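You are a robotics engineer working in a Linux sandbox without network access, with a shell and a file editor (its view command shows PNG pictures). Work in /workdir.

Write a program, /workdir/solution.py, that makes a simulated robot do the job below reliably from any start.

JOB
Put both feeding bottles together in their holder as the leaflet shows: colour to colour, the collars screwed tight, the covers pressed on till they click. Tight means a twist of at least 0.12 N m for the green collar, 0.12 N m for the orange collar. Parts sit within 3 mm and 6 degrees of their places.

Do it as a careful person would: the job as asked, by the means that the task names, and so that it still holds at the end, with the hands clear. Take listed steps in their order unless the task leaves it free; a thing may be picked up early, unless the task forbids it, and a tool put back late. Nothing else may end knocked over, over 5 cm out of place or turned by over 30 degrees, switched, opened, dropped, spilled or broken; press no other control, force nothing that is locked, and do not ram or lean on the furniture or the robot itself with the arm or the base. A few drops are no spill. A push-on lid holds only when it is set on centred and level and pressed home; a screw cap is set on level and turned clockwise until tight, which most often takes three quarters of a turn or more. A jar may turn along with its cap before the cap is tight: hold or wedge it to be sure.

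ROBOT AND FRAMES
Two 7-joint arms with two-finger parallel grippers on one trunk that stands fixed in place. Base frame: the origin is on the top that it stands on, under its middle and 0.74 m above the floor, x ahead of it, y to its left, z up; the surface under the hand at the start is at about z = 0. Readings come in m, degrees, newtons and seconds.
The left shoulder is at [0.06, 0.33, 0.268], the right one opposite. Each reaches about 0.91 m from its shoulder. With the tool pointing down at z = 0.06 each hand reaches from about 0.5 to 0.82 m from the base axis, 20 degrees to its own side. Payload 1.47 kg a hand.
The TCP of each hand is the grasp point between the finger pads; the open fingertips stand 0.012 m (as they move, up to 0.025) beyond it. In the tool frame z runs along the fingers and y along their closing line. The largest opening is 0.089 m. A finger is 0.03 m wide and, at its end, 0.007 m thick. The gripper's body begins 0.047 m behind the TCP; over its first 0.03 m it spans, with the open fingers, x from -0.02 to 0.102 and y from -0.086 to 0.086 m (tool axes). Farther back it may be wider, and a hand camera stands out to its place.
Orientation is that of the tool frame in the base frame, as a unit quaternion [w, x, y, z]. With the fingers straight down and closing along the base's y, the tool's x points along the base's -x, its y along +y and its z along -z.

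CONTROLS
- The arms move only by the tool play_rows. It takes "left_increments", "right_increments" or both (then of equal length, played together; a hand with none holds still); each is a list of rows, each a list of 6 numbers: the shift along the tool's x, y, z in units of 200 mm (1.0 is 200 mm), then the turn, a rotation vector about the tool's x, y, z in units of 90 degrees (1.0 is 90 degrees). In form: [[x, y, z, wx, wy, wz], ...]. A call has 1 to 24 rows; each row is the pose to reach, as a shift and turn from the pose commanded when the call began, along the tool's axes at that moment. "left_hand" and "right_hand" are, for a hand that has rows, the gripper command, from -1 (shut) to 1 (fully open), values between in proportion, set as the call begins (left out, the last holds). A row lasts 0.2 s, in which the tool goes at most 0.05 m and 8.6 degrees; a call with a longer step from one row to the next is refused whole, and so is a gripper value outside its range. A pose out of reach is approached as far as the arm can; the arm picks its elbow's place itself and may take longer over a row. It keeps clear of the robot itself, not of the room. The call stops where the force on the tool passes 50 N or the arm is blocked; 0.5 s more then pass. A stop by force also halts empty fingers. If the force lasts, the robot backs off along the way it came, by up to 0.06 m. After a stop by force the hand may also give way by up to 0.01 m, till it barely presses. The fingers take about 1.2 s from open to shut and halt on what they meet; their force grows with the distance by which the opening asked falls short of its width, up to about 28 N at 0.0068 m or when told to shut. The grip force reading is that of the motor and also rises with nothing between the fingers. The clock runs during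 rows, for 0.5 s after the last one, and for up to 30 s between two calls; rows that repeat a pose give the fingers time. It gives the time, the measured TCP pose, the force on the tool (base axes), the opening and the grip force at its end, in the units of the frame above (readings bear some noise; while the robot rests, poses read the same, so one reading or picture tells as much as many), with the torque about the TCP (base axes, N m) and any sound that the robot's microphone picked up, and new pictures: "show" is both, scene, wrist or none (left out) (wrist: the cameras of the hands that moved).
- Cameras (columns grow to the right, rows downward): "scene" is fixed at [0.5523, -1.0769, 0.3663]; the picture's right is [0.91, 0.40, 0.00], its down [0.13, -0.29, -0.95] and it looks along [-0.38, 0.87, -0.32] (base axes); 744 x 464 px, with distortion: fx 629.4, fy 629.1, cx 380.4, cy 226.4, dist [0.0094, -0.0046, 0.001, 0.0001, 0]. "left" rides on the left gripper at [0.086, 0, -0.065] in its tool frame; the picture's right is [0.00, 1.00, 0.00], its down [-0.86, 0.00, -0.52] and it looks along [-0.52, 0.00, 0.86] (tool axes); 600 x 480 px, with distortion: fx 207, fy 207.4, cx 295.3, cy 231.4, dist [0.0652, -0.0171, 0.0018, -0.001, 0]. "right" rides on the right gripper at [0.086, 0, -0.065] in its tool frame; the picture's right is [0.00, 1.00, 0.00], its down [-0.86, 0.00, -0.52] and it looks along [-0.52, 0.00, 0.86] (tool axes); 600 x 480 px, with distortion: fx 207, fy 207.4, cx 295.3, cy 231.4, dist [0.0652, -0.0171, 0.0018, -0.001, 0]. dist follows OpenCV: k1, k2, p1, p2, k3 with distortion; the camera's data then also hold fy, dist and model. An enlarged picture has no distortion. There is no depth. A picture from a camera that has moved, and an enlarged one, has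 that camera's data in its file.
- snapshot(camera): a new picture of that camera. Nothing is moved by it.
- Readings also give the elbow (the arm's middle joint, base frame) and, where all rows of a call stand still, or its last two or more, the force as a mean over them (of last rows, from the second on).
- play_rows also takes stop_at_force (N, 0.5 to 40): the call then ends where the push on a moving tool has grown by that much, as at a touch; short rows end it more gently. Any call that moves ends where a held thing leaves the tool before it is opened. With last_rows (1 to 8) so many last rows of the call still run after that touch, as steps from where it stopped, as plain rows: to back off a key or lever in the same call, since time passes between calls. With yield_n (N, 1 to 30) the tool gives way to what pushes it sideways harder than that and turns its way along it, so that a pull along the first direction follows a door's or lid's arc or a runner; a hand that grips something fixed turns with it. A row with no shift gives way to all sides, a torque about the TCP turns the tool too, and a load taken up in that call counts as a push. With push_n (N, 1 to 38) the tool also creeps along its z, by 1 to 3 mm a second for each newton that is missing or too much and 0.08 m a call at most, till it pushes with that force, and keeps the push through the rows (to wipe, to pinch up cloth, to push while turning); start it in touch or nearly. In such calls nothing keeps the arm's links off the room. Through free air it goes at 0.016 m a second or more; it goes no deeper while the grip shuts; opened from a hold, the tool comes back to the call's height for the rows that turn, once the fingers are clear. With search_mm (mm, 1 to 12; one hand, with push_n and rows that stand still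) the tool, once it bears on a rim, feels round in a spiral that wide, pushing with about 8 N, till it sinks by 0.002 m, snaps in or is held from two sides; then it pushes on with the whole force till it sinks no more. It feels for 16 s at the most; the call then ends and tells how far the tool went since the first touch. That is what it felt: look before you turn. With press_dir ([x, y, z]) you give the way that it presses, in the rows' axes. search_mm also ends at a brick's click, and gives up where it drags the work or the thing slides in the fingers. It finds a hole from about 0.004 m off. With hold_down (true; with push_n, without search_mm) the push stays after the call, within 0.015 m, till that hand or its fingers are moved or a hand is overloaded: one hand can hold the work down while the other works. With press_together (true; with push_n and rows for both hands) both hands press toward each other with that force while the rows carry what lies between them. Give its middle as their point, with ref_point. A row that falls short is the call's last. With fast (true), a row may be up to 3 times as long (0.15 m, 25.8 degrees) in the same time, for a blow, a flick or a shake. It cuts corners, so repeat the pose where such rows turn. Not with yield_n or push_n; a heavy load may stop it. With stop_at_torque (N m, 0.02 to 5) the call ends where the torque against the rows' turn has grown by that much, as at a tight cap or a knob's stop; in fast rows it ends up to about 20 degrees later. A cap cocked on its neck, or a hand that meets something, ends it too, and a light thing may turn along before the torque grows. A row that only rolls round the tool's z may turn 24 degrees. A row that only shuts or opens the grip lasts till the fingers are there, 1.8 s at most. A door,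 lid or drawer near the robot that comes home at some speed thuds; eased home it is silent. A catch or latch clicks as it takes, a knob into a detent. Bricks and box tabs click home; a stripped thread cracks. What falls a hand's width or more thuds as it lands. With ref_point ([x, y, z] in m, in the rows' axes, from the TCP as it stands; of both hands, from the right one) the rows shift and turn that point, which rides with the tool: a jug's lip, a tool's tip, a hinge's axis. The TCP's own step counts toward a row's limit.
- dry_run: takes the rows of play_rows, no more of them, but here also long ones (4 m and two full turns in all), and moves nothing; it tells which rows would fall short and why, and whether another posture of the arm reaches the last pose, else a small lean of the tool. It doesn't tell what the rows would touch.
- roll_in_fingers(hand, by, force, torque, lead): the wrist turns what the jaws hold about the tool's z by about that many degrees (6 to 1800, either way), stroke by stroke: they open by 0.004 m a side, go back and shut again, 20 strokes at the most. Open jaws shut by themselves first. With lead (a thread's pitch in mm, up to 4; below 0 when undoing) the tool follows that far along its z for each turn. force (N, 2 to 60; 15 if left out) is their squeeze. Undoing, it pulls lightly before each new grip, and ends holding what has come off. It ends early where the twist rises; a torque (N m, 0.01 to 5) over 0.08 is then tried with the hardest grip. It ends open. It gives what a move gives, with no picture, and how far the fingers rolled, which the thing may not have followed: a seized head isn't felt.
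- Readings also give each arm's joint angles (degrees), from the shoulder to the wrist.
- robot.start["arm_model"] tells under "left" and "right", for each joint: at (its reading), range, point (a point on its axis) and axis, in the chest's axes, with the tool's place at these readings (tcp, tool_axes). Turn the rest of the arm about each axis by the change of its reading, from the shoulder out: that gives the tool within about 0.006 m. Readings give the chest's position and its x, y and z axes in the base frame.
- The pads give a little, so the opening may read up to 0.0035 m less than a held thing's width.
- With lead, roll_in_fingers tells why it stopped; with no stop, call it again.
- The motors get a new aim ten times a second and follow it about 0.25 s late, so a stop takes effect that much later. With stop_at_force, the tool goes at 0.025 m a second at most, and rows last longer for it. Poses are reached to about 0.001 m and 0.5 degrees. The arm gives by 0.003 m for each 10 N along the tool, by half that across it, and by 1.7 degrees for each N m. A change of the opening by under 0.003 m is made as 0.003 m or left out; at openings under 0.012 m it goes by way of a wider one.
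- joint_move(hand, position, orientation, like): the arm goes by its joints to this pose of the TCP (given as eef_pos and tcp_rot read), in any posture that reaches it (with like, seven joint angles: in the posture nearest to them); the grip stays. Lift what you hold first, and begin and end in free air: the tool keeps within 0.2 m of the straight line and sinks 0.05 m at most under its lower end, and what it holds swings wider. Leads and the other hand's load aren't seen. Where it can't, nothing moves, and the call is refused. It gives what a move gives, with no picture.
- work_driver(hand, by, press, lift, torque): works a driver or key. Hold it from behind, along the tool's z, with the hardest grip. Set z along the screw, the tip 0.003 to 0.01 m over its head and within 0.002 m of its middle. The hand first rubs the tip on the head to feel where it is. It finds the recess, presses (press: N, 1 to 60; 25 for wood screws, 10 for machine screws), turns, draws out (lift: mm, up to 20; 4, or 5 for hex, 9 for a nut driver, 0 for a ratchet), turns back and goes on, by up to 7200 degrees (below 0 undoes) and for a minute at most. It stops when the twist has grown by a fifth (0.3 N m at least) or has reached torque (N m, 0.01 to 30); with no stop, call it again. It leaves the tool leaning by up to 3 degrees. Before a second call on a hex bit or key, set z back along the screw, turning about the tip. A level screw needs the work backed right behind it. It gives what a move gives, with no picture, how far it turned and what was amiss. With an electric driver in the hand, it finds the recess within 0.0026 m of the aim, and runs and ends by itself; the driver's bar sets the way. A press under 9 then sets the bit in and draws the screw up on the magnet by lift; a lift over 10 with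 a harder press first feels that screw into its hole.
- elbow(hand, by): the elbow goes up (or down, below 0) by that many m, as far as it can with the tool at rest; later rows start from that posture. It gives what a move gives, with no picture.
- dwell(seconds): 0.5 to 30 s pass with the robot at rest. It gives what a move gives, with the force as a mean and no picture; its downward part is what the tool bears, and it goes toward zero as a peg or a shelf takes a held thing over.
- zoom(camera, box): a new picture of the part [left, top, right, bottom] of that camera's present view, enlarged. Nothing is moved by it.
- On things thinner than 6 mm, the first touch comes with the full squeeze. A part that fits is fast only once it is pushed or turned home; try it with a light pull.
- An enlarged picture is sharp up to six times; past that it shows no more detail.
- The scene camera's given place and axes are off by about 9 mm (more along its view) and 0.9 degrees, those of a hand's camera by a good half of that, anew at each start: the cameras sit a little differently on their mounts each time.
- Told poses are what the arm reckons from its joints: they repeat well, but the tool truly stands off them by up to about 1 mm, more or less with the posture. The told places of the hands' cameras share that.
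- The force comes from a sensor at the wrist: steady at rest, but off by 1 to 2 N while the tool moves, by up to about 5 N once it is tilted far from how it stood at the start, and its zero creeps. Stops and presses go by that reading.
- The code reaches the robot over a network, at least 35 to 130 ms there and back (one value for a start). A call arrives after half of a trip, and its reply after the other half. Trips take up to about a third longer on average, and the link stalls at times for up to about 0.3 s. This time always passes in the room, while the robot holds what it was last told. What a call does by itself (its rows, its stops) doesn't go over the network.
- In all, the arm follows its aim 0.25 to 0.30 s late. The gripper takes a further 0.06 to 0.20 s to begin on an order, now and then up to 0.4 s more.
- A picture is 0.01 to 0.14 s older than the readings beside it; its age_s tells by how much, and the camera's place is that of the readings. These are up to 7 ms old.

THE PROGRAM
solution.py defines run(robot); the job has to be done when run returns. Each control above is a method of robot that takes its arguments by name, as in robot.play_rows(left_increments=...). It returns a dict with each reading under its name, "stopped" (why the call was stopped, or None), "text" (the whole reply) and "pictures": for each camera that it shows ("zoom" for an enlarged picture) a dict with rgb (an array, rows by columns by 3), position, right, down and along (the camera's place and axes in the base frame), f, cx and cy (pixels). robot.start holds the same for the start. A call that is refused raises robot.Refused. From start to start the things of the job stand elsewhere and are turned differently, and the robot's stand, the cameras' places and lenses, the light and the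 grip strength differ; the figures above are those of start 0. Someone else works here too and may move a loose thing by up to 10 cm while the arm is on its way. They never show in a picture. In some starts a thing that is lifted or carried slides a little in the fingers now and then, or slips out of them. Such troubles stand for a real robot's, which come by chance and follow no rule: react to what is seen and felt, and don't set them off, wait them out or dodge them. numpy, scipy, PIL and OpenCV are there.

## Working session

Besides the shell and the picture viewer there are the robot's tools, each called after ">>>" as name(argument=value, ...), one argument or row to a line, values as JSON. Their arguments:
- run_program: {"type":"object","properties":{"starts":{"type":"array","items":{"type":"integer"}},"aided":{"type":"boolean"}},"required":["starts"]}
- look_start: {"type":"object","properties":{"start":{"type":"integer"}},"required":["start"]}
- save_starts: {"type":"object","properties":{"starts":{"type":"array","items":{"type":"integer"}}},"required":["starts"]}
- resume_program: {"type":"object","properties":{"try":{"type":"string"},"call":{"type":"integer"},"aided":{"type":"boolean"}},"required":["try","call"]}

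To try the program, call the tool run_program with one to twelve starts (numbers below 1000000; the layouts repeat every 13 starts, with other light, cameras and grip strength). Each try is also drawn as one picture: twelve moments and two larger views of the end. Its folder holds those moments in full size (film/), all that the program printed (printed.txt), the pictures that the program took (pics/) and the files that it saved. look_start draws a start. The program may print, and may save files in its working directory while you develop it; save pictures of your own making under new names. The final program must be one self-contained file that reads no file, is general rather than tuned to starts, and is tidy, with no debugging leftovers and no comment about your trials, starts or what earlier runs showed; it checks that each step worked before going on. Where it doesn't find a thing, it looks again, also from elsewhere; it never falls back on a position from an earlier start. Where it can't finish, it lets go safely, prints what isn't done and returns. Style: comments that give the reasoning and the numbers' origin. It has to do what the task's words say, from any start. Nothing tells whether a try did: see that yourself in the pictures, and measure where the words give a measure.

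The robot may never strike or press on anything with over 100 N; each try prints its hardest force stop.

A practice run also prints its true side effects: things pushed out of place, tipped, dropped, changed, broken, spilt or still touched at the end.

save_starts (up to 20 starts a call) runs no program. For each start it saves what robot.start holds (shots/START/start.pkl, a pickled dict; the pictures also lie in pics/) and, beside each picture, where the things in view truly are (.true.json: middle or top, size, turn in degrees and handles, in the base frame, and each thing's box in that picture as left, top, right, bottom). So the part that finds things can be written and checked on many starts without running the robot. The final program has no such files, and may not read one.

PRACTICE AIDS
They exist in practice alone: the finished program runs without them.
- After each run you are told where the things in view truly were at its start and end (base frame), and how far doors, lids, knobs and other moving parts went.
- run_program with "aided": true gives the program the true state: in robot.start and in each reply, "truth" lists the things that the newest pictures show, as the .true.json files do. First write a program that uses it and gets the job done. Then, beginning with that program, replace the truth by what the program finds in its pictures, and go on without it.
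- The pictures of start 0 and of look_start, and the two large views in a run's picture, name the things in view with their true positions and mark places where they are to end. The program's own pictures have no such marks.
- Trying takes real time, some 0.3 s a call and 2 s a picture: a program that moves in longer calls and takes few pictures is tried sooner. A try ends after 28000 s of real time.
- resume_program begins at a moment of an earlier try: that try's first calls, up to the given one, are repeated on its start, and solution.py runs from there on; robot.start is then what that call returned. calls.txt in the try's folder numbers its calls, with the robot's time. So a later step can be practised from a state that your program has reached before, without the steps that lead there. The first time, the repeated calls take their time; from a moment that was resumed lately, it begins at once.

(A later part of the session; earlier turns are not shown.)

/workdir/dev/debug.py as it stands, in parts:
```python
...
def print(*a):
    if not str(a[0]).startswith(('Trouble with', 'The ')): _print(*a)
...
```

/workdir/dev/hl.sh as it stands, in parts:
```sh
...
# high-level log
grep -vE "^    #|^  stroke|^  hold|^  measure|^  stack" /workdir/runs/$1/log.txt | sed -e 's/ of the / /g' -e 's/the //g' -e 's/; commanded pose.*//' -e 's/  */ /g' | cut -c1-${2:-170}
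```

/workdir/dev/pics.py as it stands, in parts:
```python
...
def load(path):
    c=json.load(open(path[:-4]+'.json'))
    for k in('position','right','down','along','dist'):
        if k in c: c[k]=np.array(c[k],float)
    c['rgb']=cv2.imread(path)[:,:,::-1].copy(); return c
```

```bash
cd /workdir && python3 - <<'E'
import pickle
R=pickle.load(open('out/t20.pkl','rb'))
earn={'bottle':.59,'vent tube':.66,'teat':.67,'collar':.55,'cover':.53}
for r in R:
    ok=r[3]>0.7*earn[r[0]] and r[4]>0.3 and r[5]<0.0025
    near=r[2] and r[3]<0.8*earn[r[0]] or (not r[2] and r[4]>0.3 and r[3]>0.55*earn[r[0]])
    if ok!=r[2] or near: print('MISS' if ok!=r[2] else 'near',r[0],'own' if r[1] else 'next','right' if r[2] else 'wrong',round(r[3],2),round(r[4],2),round(r[5]*1e3,1),r[6],r[7])
E
for s in 114 116 113 117; do echo == $s; grep -E "TEST|DRAW|TROUBLE|^AB" runs/054_start$s/log.txt | sed -e 's/ of the / /g' -e 's/the //g' -e 's/  */ /g' | cut -c1-170; done; grep -hE "^AB" runs/054*/log.txt | sort | uniq -c | wc -l; grep -hE "^AB" runs/054*/log.txt | wc -l; grep -h -A12 -E "^AB" runs/054*/log.txt | grep "stack teat" | grep -c "tilt=0"
```

```text
near teat own right 0.51 0.83 0.1 030_start72 73
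MISS collar own right 0.24 0.96 0.1 054_start101 76
near cover next wrong 0.31 0.96 2.8 054_start101 76
near cover own right 0.42 0.87 0.1 054_start101 88
MISS collar own right 0.25 0.95 0.1 054_start106 91
MISS collar own right 0.22 0.96 0.9 054_start111 76
MISS vent tube own right 0.15 0.42 0.3 054_start113 54
near teat own wrong 0.41 0.83 1.8 054_start114 66
near collar own wrong 0.31 1.0 2.3 054_start114 68
MISS teat own right 0.22 0.9 1.7 054_start114 75
MISS vent tube own right 0.19 0.31 0.1 054_start116 54
== 114
AB lean=26 stop=False F=0.7
TESTOFF teat green bottle
 DRAW pic45 score=0.66 [('green feedin', 0.008, 0), ('vent tube', 0.032, 0), ('teat', 0.183, 0)]
AB lean=0 stop=False F=0.1
TESTASKEW teat orange bottle [3.4 2.3 0. ]
 TROUBLE orange collar does not sit right
 TROUBLE orange collar does not sit right
 DRAW pic75 score=0.31 [('orange feedi', 0.008, 0), ('vent tube', 0.032, 0), ('teat', 0.123, 0), ('orange colla', 0.142, 19)]
TESTASKEW green cover [-2.5 -3. 0. ]
TESTOFF orange cover
 DRAW pic105 score=0.60 [('orange feedi', 0.008, 0), ('vent tube', 0.032, 0), ('teat', 0.123, 0), ('orange colla', 0.11, 0), ('orange teat ', 0.187, 0)]
== 116
AB lean=26 stop=False F=-0.4
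TESTOFF teat green bottle
 DRAW pic45 score=0.68 [('green feedin', 0.008, 0), ('vent tube', 0.032, 0), ('teat', 0.183, 0)]
AB lean=0 stop=False F=0.0
TESTASKEW teat orange bottle [-4.7 -0.1 0. ]
 TROUBLE teat orange bottle is not where it was
 DRAW pic64 score=0.68 [('orange feedi', 0.008, 0), ('vent tube', 0.032, 0), ('teat', 0.181, 22)]
AB lean=0 stop=False F=0.1
TESTASKEW green cover [5.2 1.4 0. ]
TESTOFF orange cover
 DRAW pic106 score=0.67 [('orange feedi', 0.008, 0), ('vent tube', 0.032, 0), ('teat', 0.123, 0), ('orange colla', 0.11, 0), ('orange teat ', 0.188, 0)]
== 113
AB lean=32 stop=False F=0.2
TESTOFF teat green bottle
 DRAW pic45 score=0.67 [('green feedin', 0.008, 0), ('vent tube', 0.032, 0), ('teat', 0.184, 0)]
AB lean=0 stop=False F=-0.2
TESTASKEW teat orange bottle [-5.1 -0.7 0. ]
 TROUBLE teat orange bottle is not where it was
 DRAW pic64 score=0.66 [('orange feedi', 0.008, 0), ('vent tube', 0.032, 0), ('teat', 0.179, 27)]
AB lean=32 stop=False F=0.3
TESTASKEW green cover [-3.8 -1.2 0. ]
TESTOFF orange cover
 DRAW pic106 score=0.65 [('orange feedi', 0.008, 0), ('vent tube', 0.032, 0), ('teat', 0.123, 0), ('orange colla', 0.11, 0), ('orange teat ', 0.187, 0)]
== 117
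AB lean=32 stop=False F=0.1
TESTOFF teat green bottle
 DRAW pic45 score=0.65 [('green feedin', 0.008, 0), ('vent tube', 0.032, 0), ('teat', 0.183, 0)]
AB lean=0 stop=False F=0.3
TESTASKEW teat orange bottle [ 4.8 -1.8 0. ]
 TROUBLE teat orange bottle does not sit right
TESTOFF green cover
 DRAW pic88 score=0.60 [('green feedin', 0.008, 0), ('vent tube', 0.032, 0), ('teat', 0.123, 0), ('green collar', 0.11, 0), ('green teat c', 0.188, 0)]
TESTASKEW orange cover [-2.7 2.4 0. ]
 TROUBLE orange cover does not sit right
 TROUBLE orange cover is not where it was let go
 TROUBLE fingers met something at orange cover
 TROUBLE fingers met something at orange cover
 TROUBLE fingers met something at orange cover
16
18
18
```

```bash
cd /workdir; ls src dev out | head -100; wc -l src/*.py; cat src/f_look.py
```

```text
dev:
build.sh
cal1.py
col1.py
debug.py
draw.py
e1.py
e2.py
e3.py
e4.py
e5.py
e6.py
e7.py
e8.py
ed.py
hl.sh
lib0.py
margins.py
mont.py
pics.py
pp.py
shape.py
show.py
side.py
t1.py
t10.py
t11.py
t12.py
t13.py
t14.py
t15.py
t16.py
t2.py
t20.py
t3.py
t4.py
t6.py
t7.py
t8.py
t9.py
tight.py
tr.sh
x1.py
x2.py
x3.py
x4.py
x5.py
x6.py

out:
final_v1.py
final_v2.py
hemmed1.pkl
hemmed2.pkl
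last_ten.png
layouts.pkl
m1.png
m2.png
mem.txt
moved.png
moved114.png
moved114b.png
src_035
src_042
src_v2
t20.pkl

src:
a_geometry.py
b_vision.py
c_search.py
d_arm.py
e_room.py
f_look.py
g_handle.py
h_fasten.py
i_run.py
   163 src/a_geometry.py
   212 src/b_vision.py
   210 src/c_search.py
   210 src/d_arm.py
   165 src/e_room.py
   371 src/f_look.py
   415 src/g_handle.py
   114 src/h_fasten.py
   129 src/i_run.py
  1989 total


# ---------------------------------------------------------------- getting about and looking

HOVER = 0.15                            # TCP height at which the fingertips pass over a standing bottle
LEANS = (0, 5, 10, 15, 20, 26, 32)      # close to its own foot the arm reaches only with the hand leaning outward
# Where the camera looks the table over from: distance and direction from the arm's foot, and height.
# A round ends out in front, from where the arm gets everywhere.
LOOKOUTS = ((0.38, -25, 0.30), (0.28, 55, 0.30), (0.22, 90, 0.24), (0.20, 130, 0.22), (0.30, 15, 0.30))
# The camera faces back toward the fingers; with them 30 degrees ahead it also sees the table's outer parts.
FAR_LOOKOUTS = ((0.42, 85, 0.34), (0.48, 60, 0.36), (0.52, 30, 0.36),
                (0.48, -50, 0.32), (0.52, -25, 0.32), (0.52, 0, 0.34))
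SEEN = 0.3                              # edge score that shows a part to be there: it earns about 0.6, clutter 0.15


def lookout(radius, side, z, lean=0):
    return hand_at(BASE + radius * heading(side) + z * UP, side, pose_of(np.zeros(3), turn([0, lean, 0]) @ DOWN))


class Scout:
    """Takes the hand about without touching anything, and keeps track of where things are."""

    def __init__(self, robot):
        self.arm, self.room = Arm(robot), Room()
        self.survey = None      # the latest wide pictures
        self.holder_seen = False    # whether they showed the holder
        self.held = None        # the part in the hand
        self.hold = None        # the tool's pose in that part's frame
        self.snags = []         # the tool's poses where steps went wrong; the next try goes another way if it can

    def swept(self, poses, opening, load=None):
        """Points of hand and wrist at these poses, and of a load given by its points in the tool frame."""
        points = hand_points(opening) if load is None else np.r_[hand_points(opening), load]
        wrist = 0.055 * np.r_[np.eye(3), -np.eye(3)]
        return np.array([np.r_[apply(pose, points), wrist_centre(pose) + wrist] for pose in poses])

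    def route(self, goal):
        """The lowest way to the goal that passes well over everything, or None."""
        start = self.arm.pose()
        load = apply(np.linalg.inv(self.hold), self.held.solid.skin) if self.held else None
        for z in np.arange(max(min(start[2, 3], goal[2, 3]), HOVER), 0.5, 0.025):
            up, over = at_least(start, z), at_least(goal, z)
            across = arc(up, over)
            points = self.swept([up] + in_steps(up, across, 0.015, 8), self.arm.opening, load)
            # Even where nothing is known to stand, someone may have put a bottle by now.
            lowest = BOTTLE.height + 0.008 if self.held and apart(start[:3, 3], goal[:3, 3]) > 0.03 else 0.02
            if self.room.clearance(points) > 0.015 and points[..., 2].min() > lowest:
                return [up] * bool(z > start[2, 3]) + across + [goal] * bool(z > goal[2, 3])
        return None

    def travel(self, goal, opening=None):
        way = self.route(goal)
        if way is None:
            raise Trouble("no free way for the arm")
        if self.held:
            # A part is drawn out of where it stands gently, and is well clear before the way bends.
            way = in_steps(self.arm.pose(), way[:1], 0.025, 8) + way
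        self.arm.move(way, opening, fast=self.held is None)

    def cost_of(self, pose, rise, opening, sight, but, margin=0.005):
        """How awkward it is to come straight down to this pose and see that point from it; None if too tight."""
        poses = [raised(pose, z) for z in np.linspace(0, rise, int(rise / 0.015) + 2)]
        twist = wrap(bearing(pose[:3, 0]) - bearing(pose[:3, 3] - BASE))
        points = self.swept(poses, opening)
        if abs(twist) > 160 or points[..., 2].min() < 0.0015 or is_stretched(poses[-1]):
            return None
        free = self.room.clearance(points, but)
        if free < margin:
            return None
        ring = np.array([sight + 0.02 * heading(a) for a in range(0, 360, 45)])
        blind = np.mean([self.room.hides((p @ MOUNT)[:3, 3], ring, but) for p in (poses[0], poses[-1])])
        swing = abs(wrap(bearing(pose[:3, 0]) - bearing(self.arm.pose()[:3, 0])))
        cramped = ramp(min(map(elbow_room, poses)), 0.06, 0)
        snags = sum(apart(snag[:3, 3], pose[:3, 3]) < 0.02 and np.linalg.norm(difference(snag, pose)[1]) < 20
                    for snag in self.snags)
        twisted = abs(twist) / 100 + 3 * ramp(abs(twist), 120, 160)     # the last joint ends at 175 degrees
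        return twisted + swing / 400 + 4 * ramp(free, 0.02, 0) + 4 * blind + 4 * cramped + 3 * snags

    def can_reach(self, pose, rise):
        way = self.route(raised(pose, rise))
        # A little more reach toward the arm's foot is asked for, to leave room for corrections.
        nearer = pose_of(0.005 * unit(at_height(BASE - pose[:3, 3], 0))) @ pose
        return way is not None and self.arm.reaches(way + [pose, nearer])

    def choose_yaw(self, position, hold, rise, opening, but, margin=0.005, cramped=False):
        """The best way to turn the hand for working straight down onto a place, or None."""
        side, options = bearing(position - BASE), []
        for yaw in side + np.arange(-150, 151, 15):
            pose = hand_at(position, yaw, hold)
            if cramped or not is_cramped(pose):
                cost = self.cost_of(pose, rise, opening, position + 0.02 * UP, but, margin)
                options += [(cost, yaw)] * (cost is not None)
        # Reach is best with the camera's side outward, so the least twisted of all is always among those tried.
        options = sorted(options)[:5] + sorted(sorted(options)[5:], key=lambda option: abs(option[1] - side))[:2]
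        return next((yaw for _, yaw in options if self.can_reach(hand_at(position, yaw, hold), rise)), None)

    def go_home(self):
        """Up, and by the joints into the plain elbow-up posture from which everything is reached best."""
        # Right beside its foot the arm cannot rise straight, and first backs out along the fingers.
        starts = [self.arm.pose() @ pose_of(-back * UP) for back in (0, 0.04, 0.08)]
        start = next((pose for pose in starts if pose[2, 3] > 0.18 or self.arm.reaches([pose, at_least(pose, 0.18)])),
                     starts[0])
        self.arm.play([start, at_least(start, 0.34)])
        home = lookout(0.36, -25, 0.36)
        x, y, z, w = Rotation.from_matrix(home[:3, :3]).as_quat()
        try:
            self.arm.call("joint_move", hand="right", position=home[:3, 3].tolist(), orientation=[w, x, y, z],
                          like=[-25, -20, 0, 120, 0, 80, 0])
        except Dropped:
            raise
        except Trouble:
            self.travel(home)   # where the joints find no way, the arm goes there in the posture that it has

    def raise_elbow(self):
        """Near its foot the arm swings the elbow aside and leaves it there; upright it is at about 0.56 m."""
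        if self.arm.state["right_elbow"][2] < 0.5:
            self.arm.call("elbow", hand="right", by=0.2)

    def park_left_arm(self):
        """Up over the leaflet and off to its own side."""
        start = self.arm.pose("left")
        way = [raised(start, 0.42 - start[2, 3]), pose_of([0.36, 0.36, 0.42], start[:3, :3])]
        self.arm.call("play_rows", left_increments=self.arm.rows(in_steps(start, way, 0.048, 8)[:24], "left"))

    # ------------------------------------------------------------ the whole table

    def views_from(self, lookouts):
        views = []
        for pose in lookouts:
            try:
                self.travel(pose, None if self.held else OPEN)
            except Dropped:
                raise
            except Trouble:
                pass    # a picture from wherever the hand got to serves too
            views.append(self.past_load(self.arm.look()))
        return views

    def look_round(self, aside=0):
        """Wide pictures from all the lookouts; `aside` shifts them, for a second opinion."""
        self.go_home()
        self.find_all(self.views_from(lookout(r + aside / 400, side - aside, z) for r, side, z in LOOKOUTS))

    def find_all(self, views):
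        """Confirms each thing where it was, and searches the table for those that are not there."""
        room, table = self.room, table_colour(views)
        room.leaflet = Survey(views, table).leaflet()
        self.survey = survey = Survey(views, table, lambda eye, points: leaflet_hides(room.leaflet, eye, points))
        allowed = near_the_arm()

        def claim(position, radius):
            allowed[np.linalg.norm(GRID - position[:2], axis=-1) < radius + 0.012] = False

        def search(part, foot, within=True):
            found = survey.candidates(part.visible_solid, part.kind.marks(part.colour), foot, allowed & within, 5)
            return [item for item in found if item[0] > 0.08]

        def still_there(part):
            near = survey.nearest_views(part.position + part.solid.height * UP)
            hidden = self.hider(room.stack(part.colour) if part.placed else [part])
            return fit_standing(near, part.visible_solid, part.position, 0.004, hidden)[1] > SEEN

        def places_of(stack):
            # A stack is confirmed by its socket or bottle, and found anew by what is on top of it.
            socket, top = stack[0], stack[-1]
            if socket.pose is None:
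                return search(top, 0)
            if any(map(still_there, stack[:2])):
                return [(1, socket.position)]
            # Someone may shift the holder by 0.1 m and turn it, but it does not get farther.
            return search(top, top.position[2], np.linalg.norm(GRID - socket.position[:2], axis=-1) < 0.15)

        stacks = [room.stack(colour) for colour in COLOURS]
        green, orange = map(places_of, stacks)
        # Green is on the left for one who faces the leaflet.
        pairs = [(a[0] + b[0], a[1], b[1]) for a in green for b in orange
                 if abs(apart(a[1], b[1]) - SOCKET_PITCH) < 0.012
                 and (len(stacks[0]) > 1 or (b[1] - a[1]) @ room.leaflet[:3, 0] > 0)]
        for colour, position in zip(COLOURS, max(pairs, key=lambda pair: pair[0])[1:] if pairs else ()):
            room.move_stack(colour, position)
        self.holder_seen = bool(pairs) or any(merit == 1 for merit, _ in green + orange)
        for part in room.standing():
            if part.placed or still_there(part):
                claim(part.position, part.solid.radius)
            else:
                part.pose = None
        # The most telling looks come first, so that their places are not offered to the others.
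        for kind in (COLLARS, VENTS, BOTTLES, COVERS, TEATS):
            sought = [part for part in (room.parts[kind, colour] for colour in COLOURS)
                      if part.pose is None and not (part.placed or part.astray or part is self.held)]
            for part in sought:
                for _, position in search(part, kind.foot)[:1]:
                    part.pose = pose_of(position)
                    claim(position, part.solid.radius)
            places = [part.position for part in sought if part.pose is not None]
            if len(places) == 2 and kind in (BOTTLES, VENTS, TEATS):
                # Bottles are told apart by their bands; of two like parts each goes to the socket on its side.
                greenness = survey.greenness if kind is BOTTLES else lambda place: -place @ room.leaflet[:3, 0]
                if greenness(places[0]) < greenness(places[1]):
                    sought[0].pose, sought[1].pose = sought[1].pose, sought[0].pose
            if places and kind is VENTS:
                room.pegs = places if len(places) == 2 else room.pegs + places

    # ------------------------------------------------------------ single things

    def look_from(self, poses, point, size, but=()):
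        """An enlarged picture of the point from the first of the poses that is free and has it in sight, or None."""
        ring = point + np.array([0.02 * heading(a) for a in range(0, 360, 45)])
        for pose in poses:
            column = self.swept([raised(pose, z) for z in (0, 0.03, 0.06, 0.09)], OPEN)
            in_sight = self.room.hides((pose @ MOUNT)[:3, 3], ring, but).mean() < 0.3
            if in_sight and self.room.clearance(column, but) > 0.02:
                way = self.route(pose)
                if way is not None and self.arm.reaches(way):
                    self.arm.move(way, OPEN, fast=True)
                    return self.arm.look_closely(point, size)
        return None

    def calibrate_camera(self, collar):
        """Looks at a collar from all round and from near and far: only the camera's true place explains it all."""
        side, views = bearing(collar.position - BASE), []
        for twist, offset in ((110, (-0.05, 0.06, 0.22)), (110, (0, 0, 0.08)), (0, (-0.04, -0.06, 0.15)),
                              (0, (0, 0, 0.07)), (-110, (0, 0, 0.08)), (-110, (0.02, 0.03, 0.22))):
            poses = [raised(hand_at(collar.position, side + twist + more, pose_of(offset, DOWN)), higher)
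                     for higher in (0, 0.07) for more in (0, 25, -25, 45, -45)]
            views.append(self.look_from(poses, collar.position + 0.011 * UP, 0.1, [collar]))
        views = [view for view in views if view is not None]
        error, scores = calibrate(views, COLLAR, collar.position) if len(views) >= 4 else (None, [0])
        # From so near a collar earns 0.7. If it was moved between the pictures, some of them do not fit.
        if min(scores) < 0.55:
            raise Trouble("the camera could not be calibrated")
        self.arm.camera_error = error
        for view in self.survey.views:
            view.error = error
        for part in self.room.standing():
            part.pose = None
        self.find_all(self.survey.views)

    def hider(self, but):
        """A test for what the things in the room, but for these, hide from the camera."""
        return lambda eye, points: self.room.hides(eye, points, but)

    def past_load(self, view):
        """The view, told where the part in the hand covers it."""
        if self.held:
            view.load = self.held.solid, self.hold @ np.linalg.inv(view.tool)
        return view

    def look_at(self, part, reach):
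        """An enlarged picture of an upright part, with room round it for it to be off by that reach."""
        solid = part.visible_solid
        low = max(solid.above, 0)
        size = max(2 * solid.radius, solid.height - low) + 2 * reach + 0.015
        return self.past_load(self.arm.look_closely(part.position + (low + solid.height) / 2 * UP, size))

    def measure(self, part, reach=0.012):
        """Looks closely at a part that stands by itself, and corrects its place."""
        views = [self.look_at(part, reach)]
        position, score = fit_standing(views, part.solid, part.position, reach, self.hider([part]))
        if score < SEEN:
            raise Trouble(f"the {part} is not where it was")
        part.pose = pose_of(position)

    def check_stack(self, colour):
        """Looks closely at a stack, corrects its place and makes sure that the part on top sits right."""
        stack = self.room.stack(colour)
        top, hidden = stack[-1], self.hider(stack)
        views = [self.look_at(top, 0.012)]

        def locate(parts):
            # A bottle has play in its socket, so under one the socket does not count.
            position, score = fit_standing(views, Pile(parts[1:] or parts), at_height(top.position, 0), 0.012, hidden)
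            if score > SEEN:
                self.room.move_stack(colour, position)
            return score > SEEN

        if locate(stack):
            position, score = fit_standing(views, top.visible_solid, top.position, 0.002, hidden)
            if score > SEEN and apart(position, top.position) < 0.0025:
                top.doubted = False
                return
        in_place = len(stack) > 1 and locate(stack[:-1])
        # A part that has been seen to sit right is given up only on a second look, and none with the holder astray.
        if top.doubted and len(stack) > 1 and (in_place or self.holder_seen):
            top.left_at = apply(top.pose, top.kind.anchors[-1] * UP) if in_place else None
            top.pose, top.placed, top.fastened, top.astray = None, False, False, True
        top.doubted = True
        raise Trouble(f"the {top} does not sit right" if in_place else f"the {top} is not where it was")

    def own_colour(self, part, view, point):
        """How surely each pixel has the part's colour, and how far the pixel counts."""
        colour = colour_maps(view, self.survey.table)[part.hue]
        if part.kind is BOTTLES:
            # Its bands are thin, so they are widened by 4 mm.
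            colour = cv2.dilate(colour, np.ones((2 * round(0.004 * view.pixels_per_metre(point)) + 1,) * 2, np.uint8))
        others = [apply(other.pose, other.solid.skin) for other in self.room.standing([part])
                  if other.hue == part.hue and other.kind in STEPS[1:]]
        # A burnt-out pixel cannot speak against the colour, nor one on another such part for it.
        return colour, np.maximum(colour, view.rgb.max(-1) < 250) * ~covered(view, others)

    def recognise(self, part, views, point):
        """The pose and edge score of a part that the enlarged pictures show near that point."""
        kind, hidden = part.kind, self.hider([part] + self.room.stack(part.colour))
        maps = [self.own_colour(part, view, point) for view in views]

        def is_coloured(pose):
            points, found, free = apply(pose, kind.paint), 0, 0
            for view, (colour, unclaimed) in zip(views, maps):
                pixels = view.project(points)[None]
                counts = sample(unclaimed, pixels)[0] * view.sees(points)
                found, free = found + counts @ sample(colour, pixels)[0], free + counts.sum()
            # Gloss and the part's own far side take away about half of it.
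            return found / max(free, len(points) / 3) > 0.3

        pose, score = fit_any_pose(views, kind, point, is_coloured, hidden)
        if pose is not None:
            # The point may have been well off, so the search is made once more round what was found.
            anchors = apply(pose, kind.anchors[:, None] * UP)
            nearest = anchors[np.linalg.norm(anchors - point, axis=1).argmin()]
            if np.linalg.norm(nearest - point) > 0.009 and score < 0.6:
                pose, score = max((pose, score), fit_any_pose(views, kind, nearest, is_coloured, hidden),
                                  key=lambda fit: fit[1])
        return pose, score

    def inspect(self, part, point):
        """Finds how a part lies near that point, from two sides. Returns whether it is there."""
        side = bearing(point - BASE)
        # The camera needs no place right over the part, so the arm need be neither cramped nor stretched.
        over = BASE + np.clip(apart(point, BASE), 0.2, 0.64) * heading(side) + max(point[2] + 0.16, 0.2) * UP
        under = [other for other in self.room.standing() if apart(other.position, point) < 0.03 and other.placed]
        views = []
        for twists in ((70, 110, 40, 150, 20), (-70, -110, -40, -150, -20), (0,)):
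            poses = [hand_at(over, side + twist, pose_of(up * UP, DOWN)) for up in (0, 0.08) for twist in twists]
            view = self.look_from(poses, point, 1.5 * part.solid.height + 0.06, under) if len(views) < 2 else None
            views += [view] * (view is not None)
        pose, score = self.recognise(part, views, point) if views else (None, 0)
        if score < SEEN + 0.05:
            return False
        if tilt_of(pose) < 5:
            # Upright: on the table unless it is clearly higher.
            middle = apply(pose, part.solid.height / 2 * UP) - part.solid.height / 2 * UP
            pose = pose_of(middle if middle[2] > 0.004 else at_height(middle, 0))
        part.pose = pose
        return True

    def likely_places(self, part, allowed):
        """Where the latest wide pictures show the part's colour with the bare table behind it."""
        top = self.survey.table_top()

        def hidden(eye, points):
            # The floor is orange too, and the leaflet shows all the parts in their colours.
            ground = eye + (points - eye) * (eye[2] / np.maximum(eye[2] - points[..., 2:], 0.01))
            return leaflet_hides(self.room.leaflet, eye, ground) | ~top[cell_of(ground)]

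        views = self.survey.views
        maps = [np.multiply(*self.own_colour(part, view, at_height(view.camera[:3, 3], 0))) for view in views]
        return Survey(views, self.survey.table, hidden).patches(maps, allowed)

    def search_for(self, part):
        """Finds a part that may lie anywhere and any way round: first near by, then as far as the arm reaches."""
        # On its own stack it is hard to make out from afar, so that place is always looked at.
        seat = at_height(self.room.stack(part.colour)[0].position, part.kind.seat + part.kind.anchors[-1])
        places = [place for place in self.likely_places(part, near_the_arm()) if np.linalg.norm(place - seat) > 0.03]
        if any(self.inspect(part, place) for place in places[:1] + [seat] + places[1:]):
            return
        self.go_home()
        views = self.survey.views[:len(LOOKOUTS)] + self.views_from(lookout(*place, -30) for place in FAR_LOOKOUTS)
        self.survey = Survey(views, self.survey.table, self.survey.hidden)
        farther = near_the_arm() & (np.linalg.norm(GRID - seat[:2], axis=-1) > 0.16)
        if not any(self.inspect(part, place) for place in self.likely_places(part, farther)):
            raise Trouble(f"the {part} is nowhere to be seen")
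```

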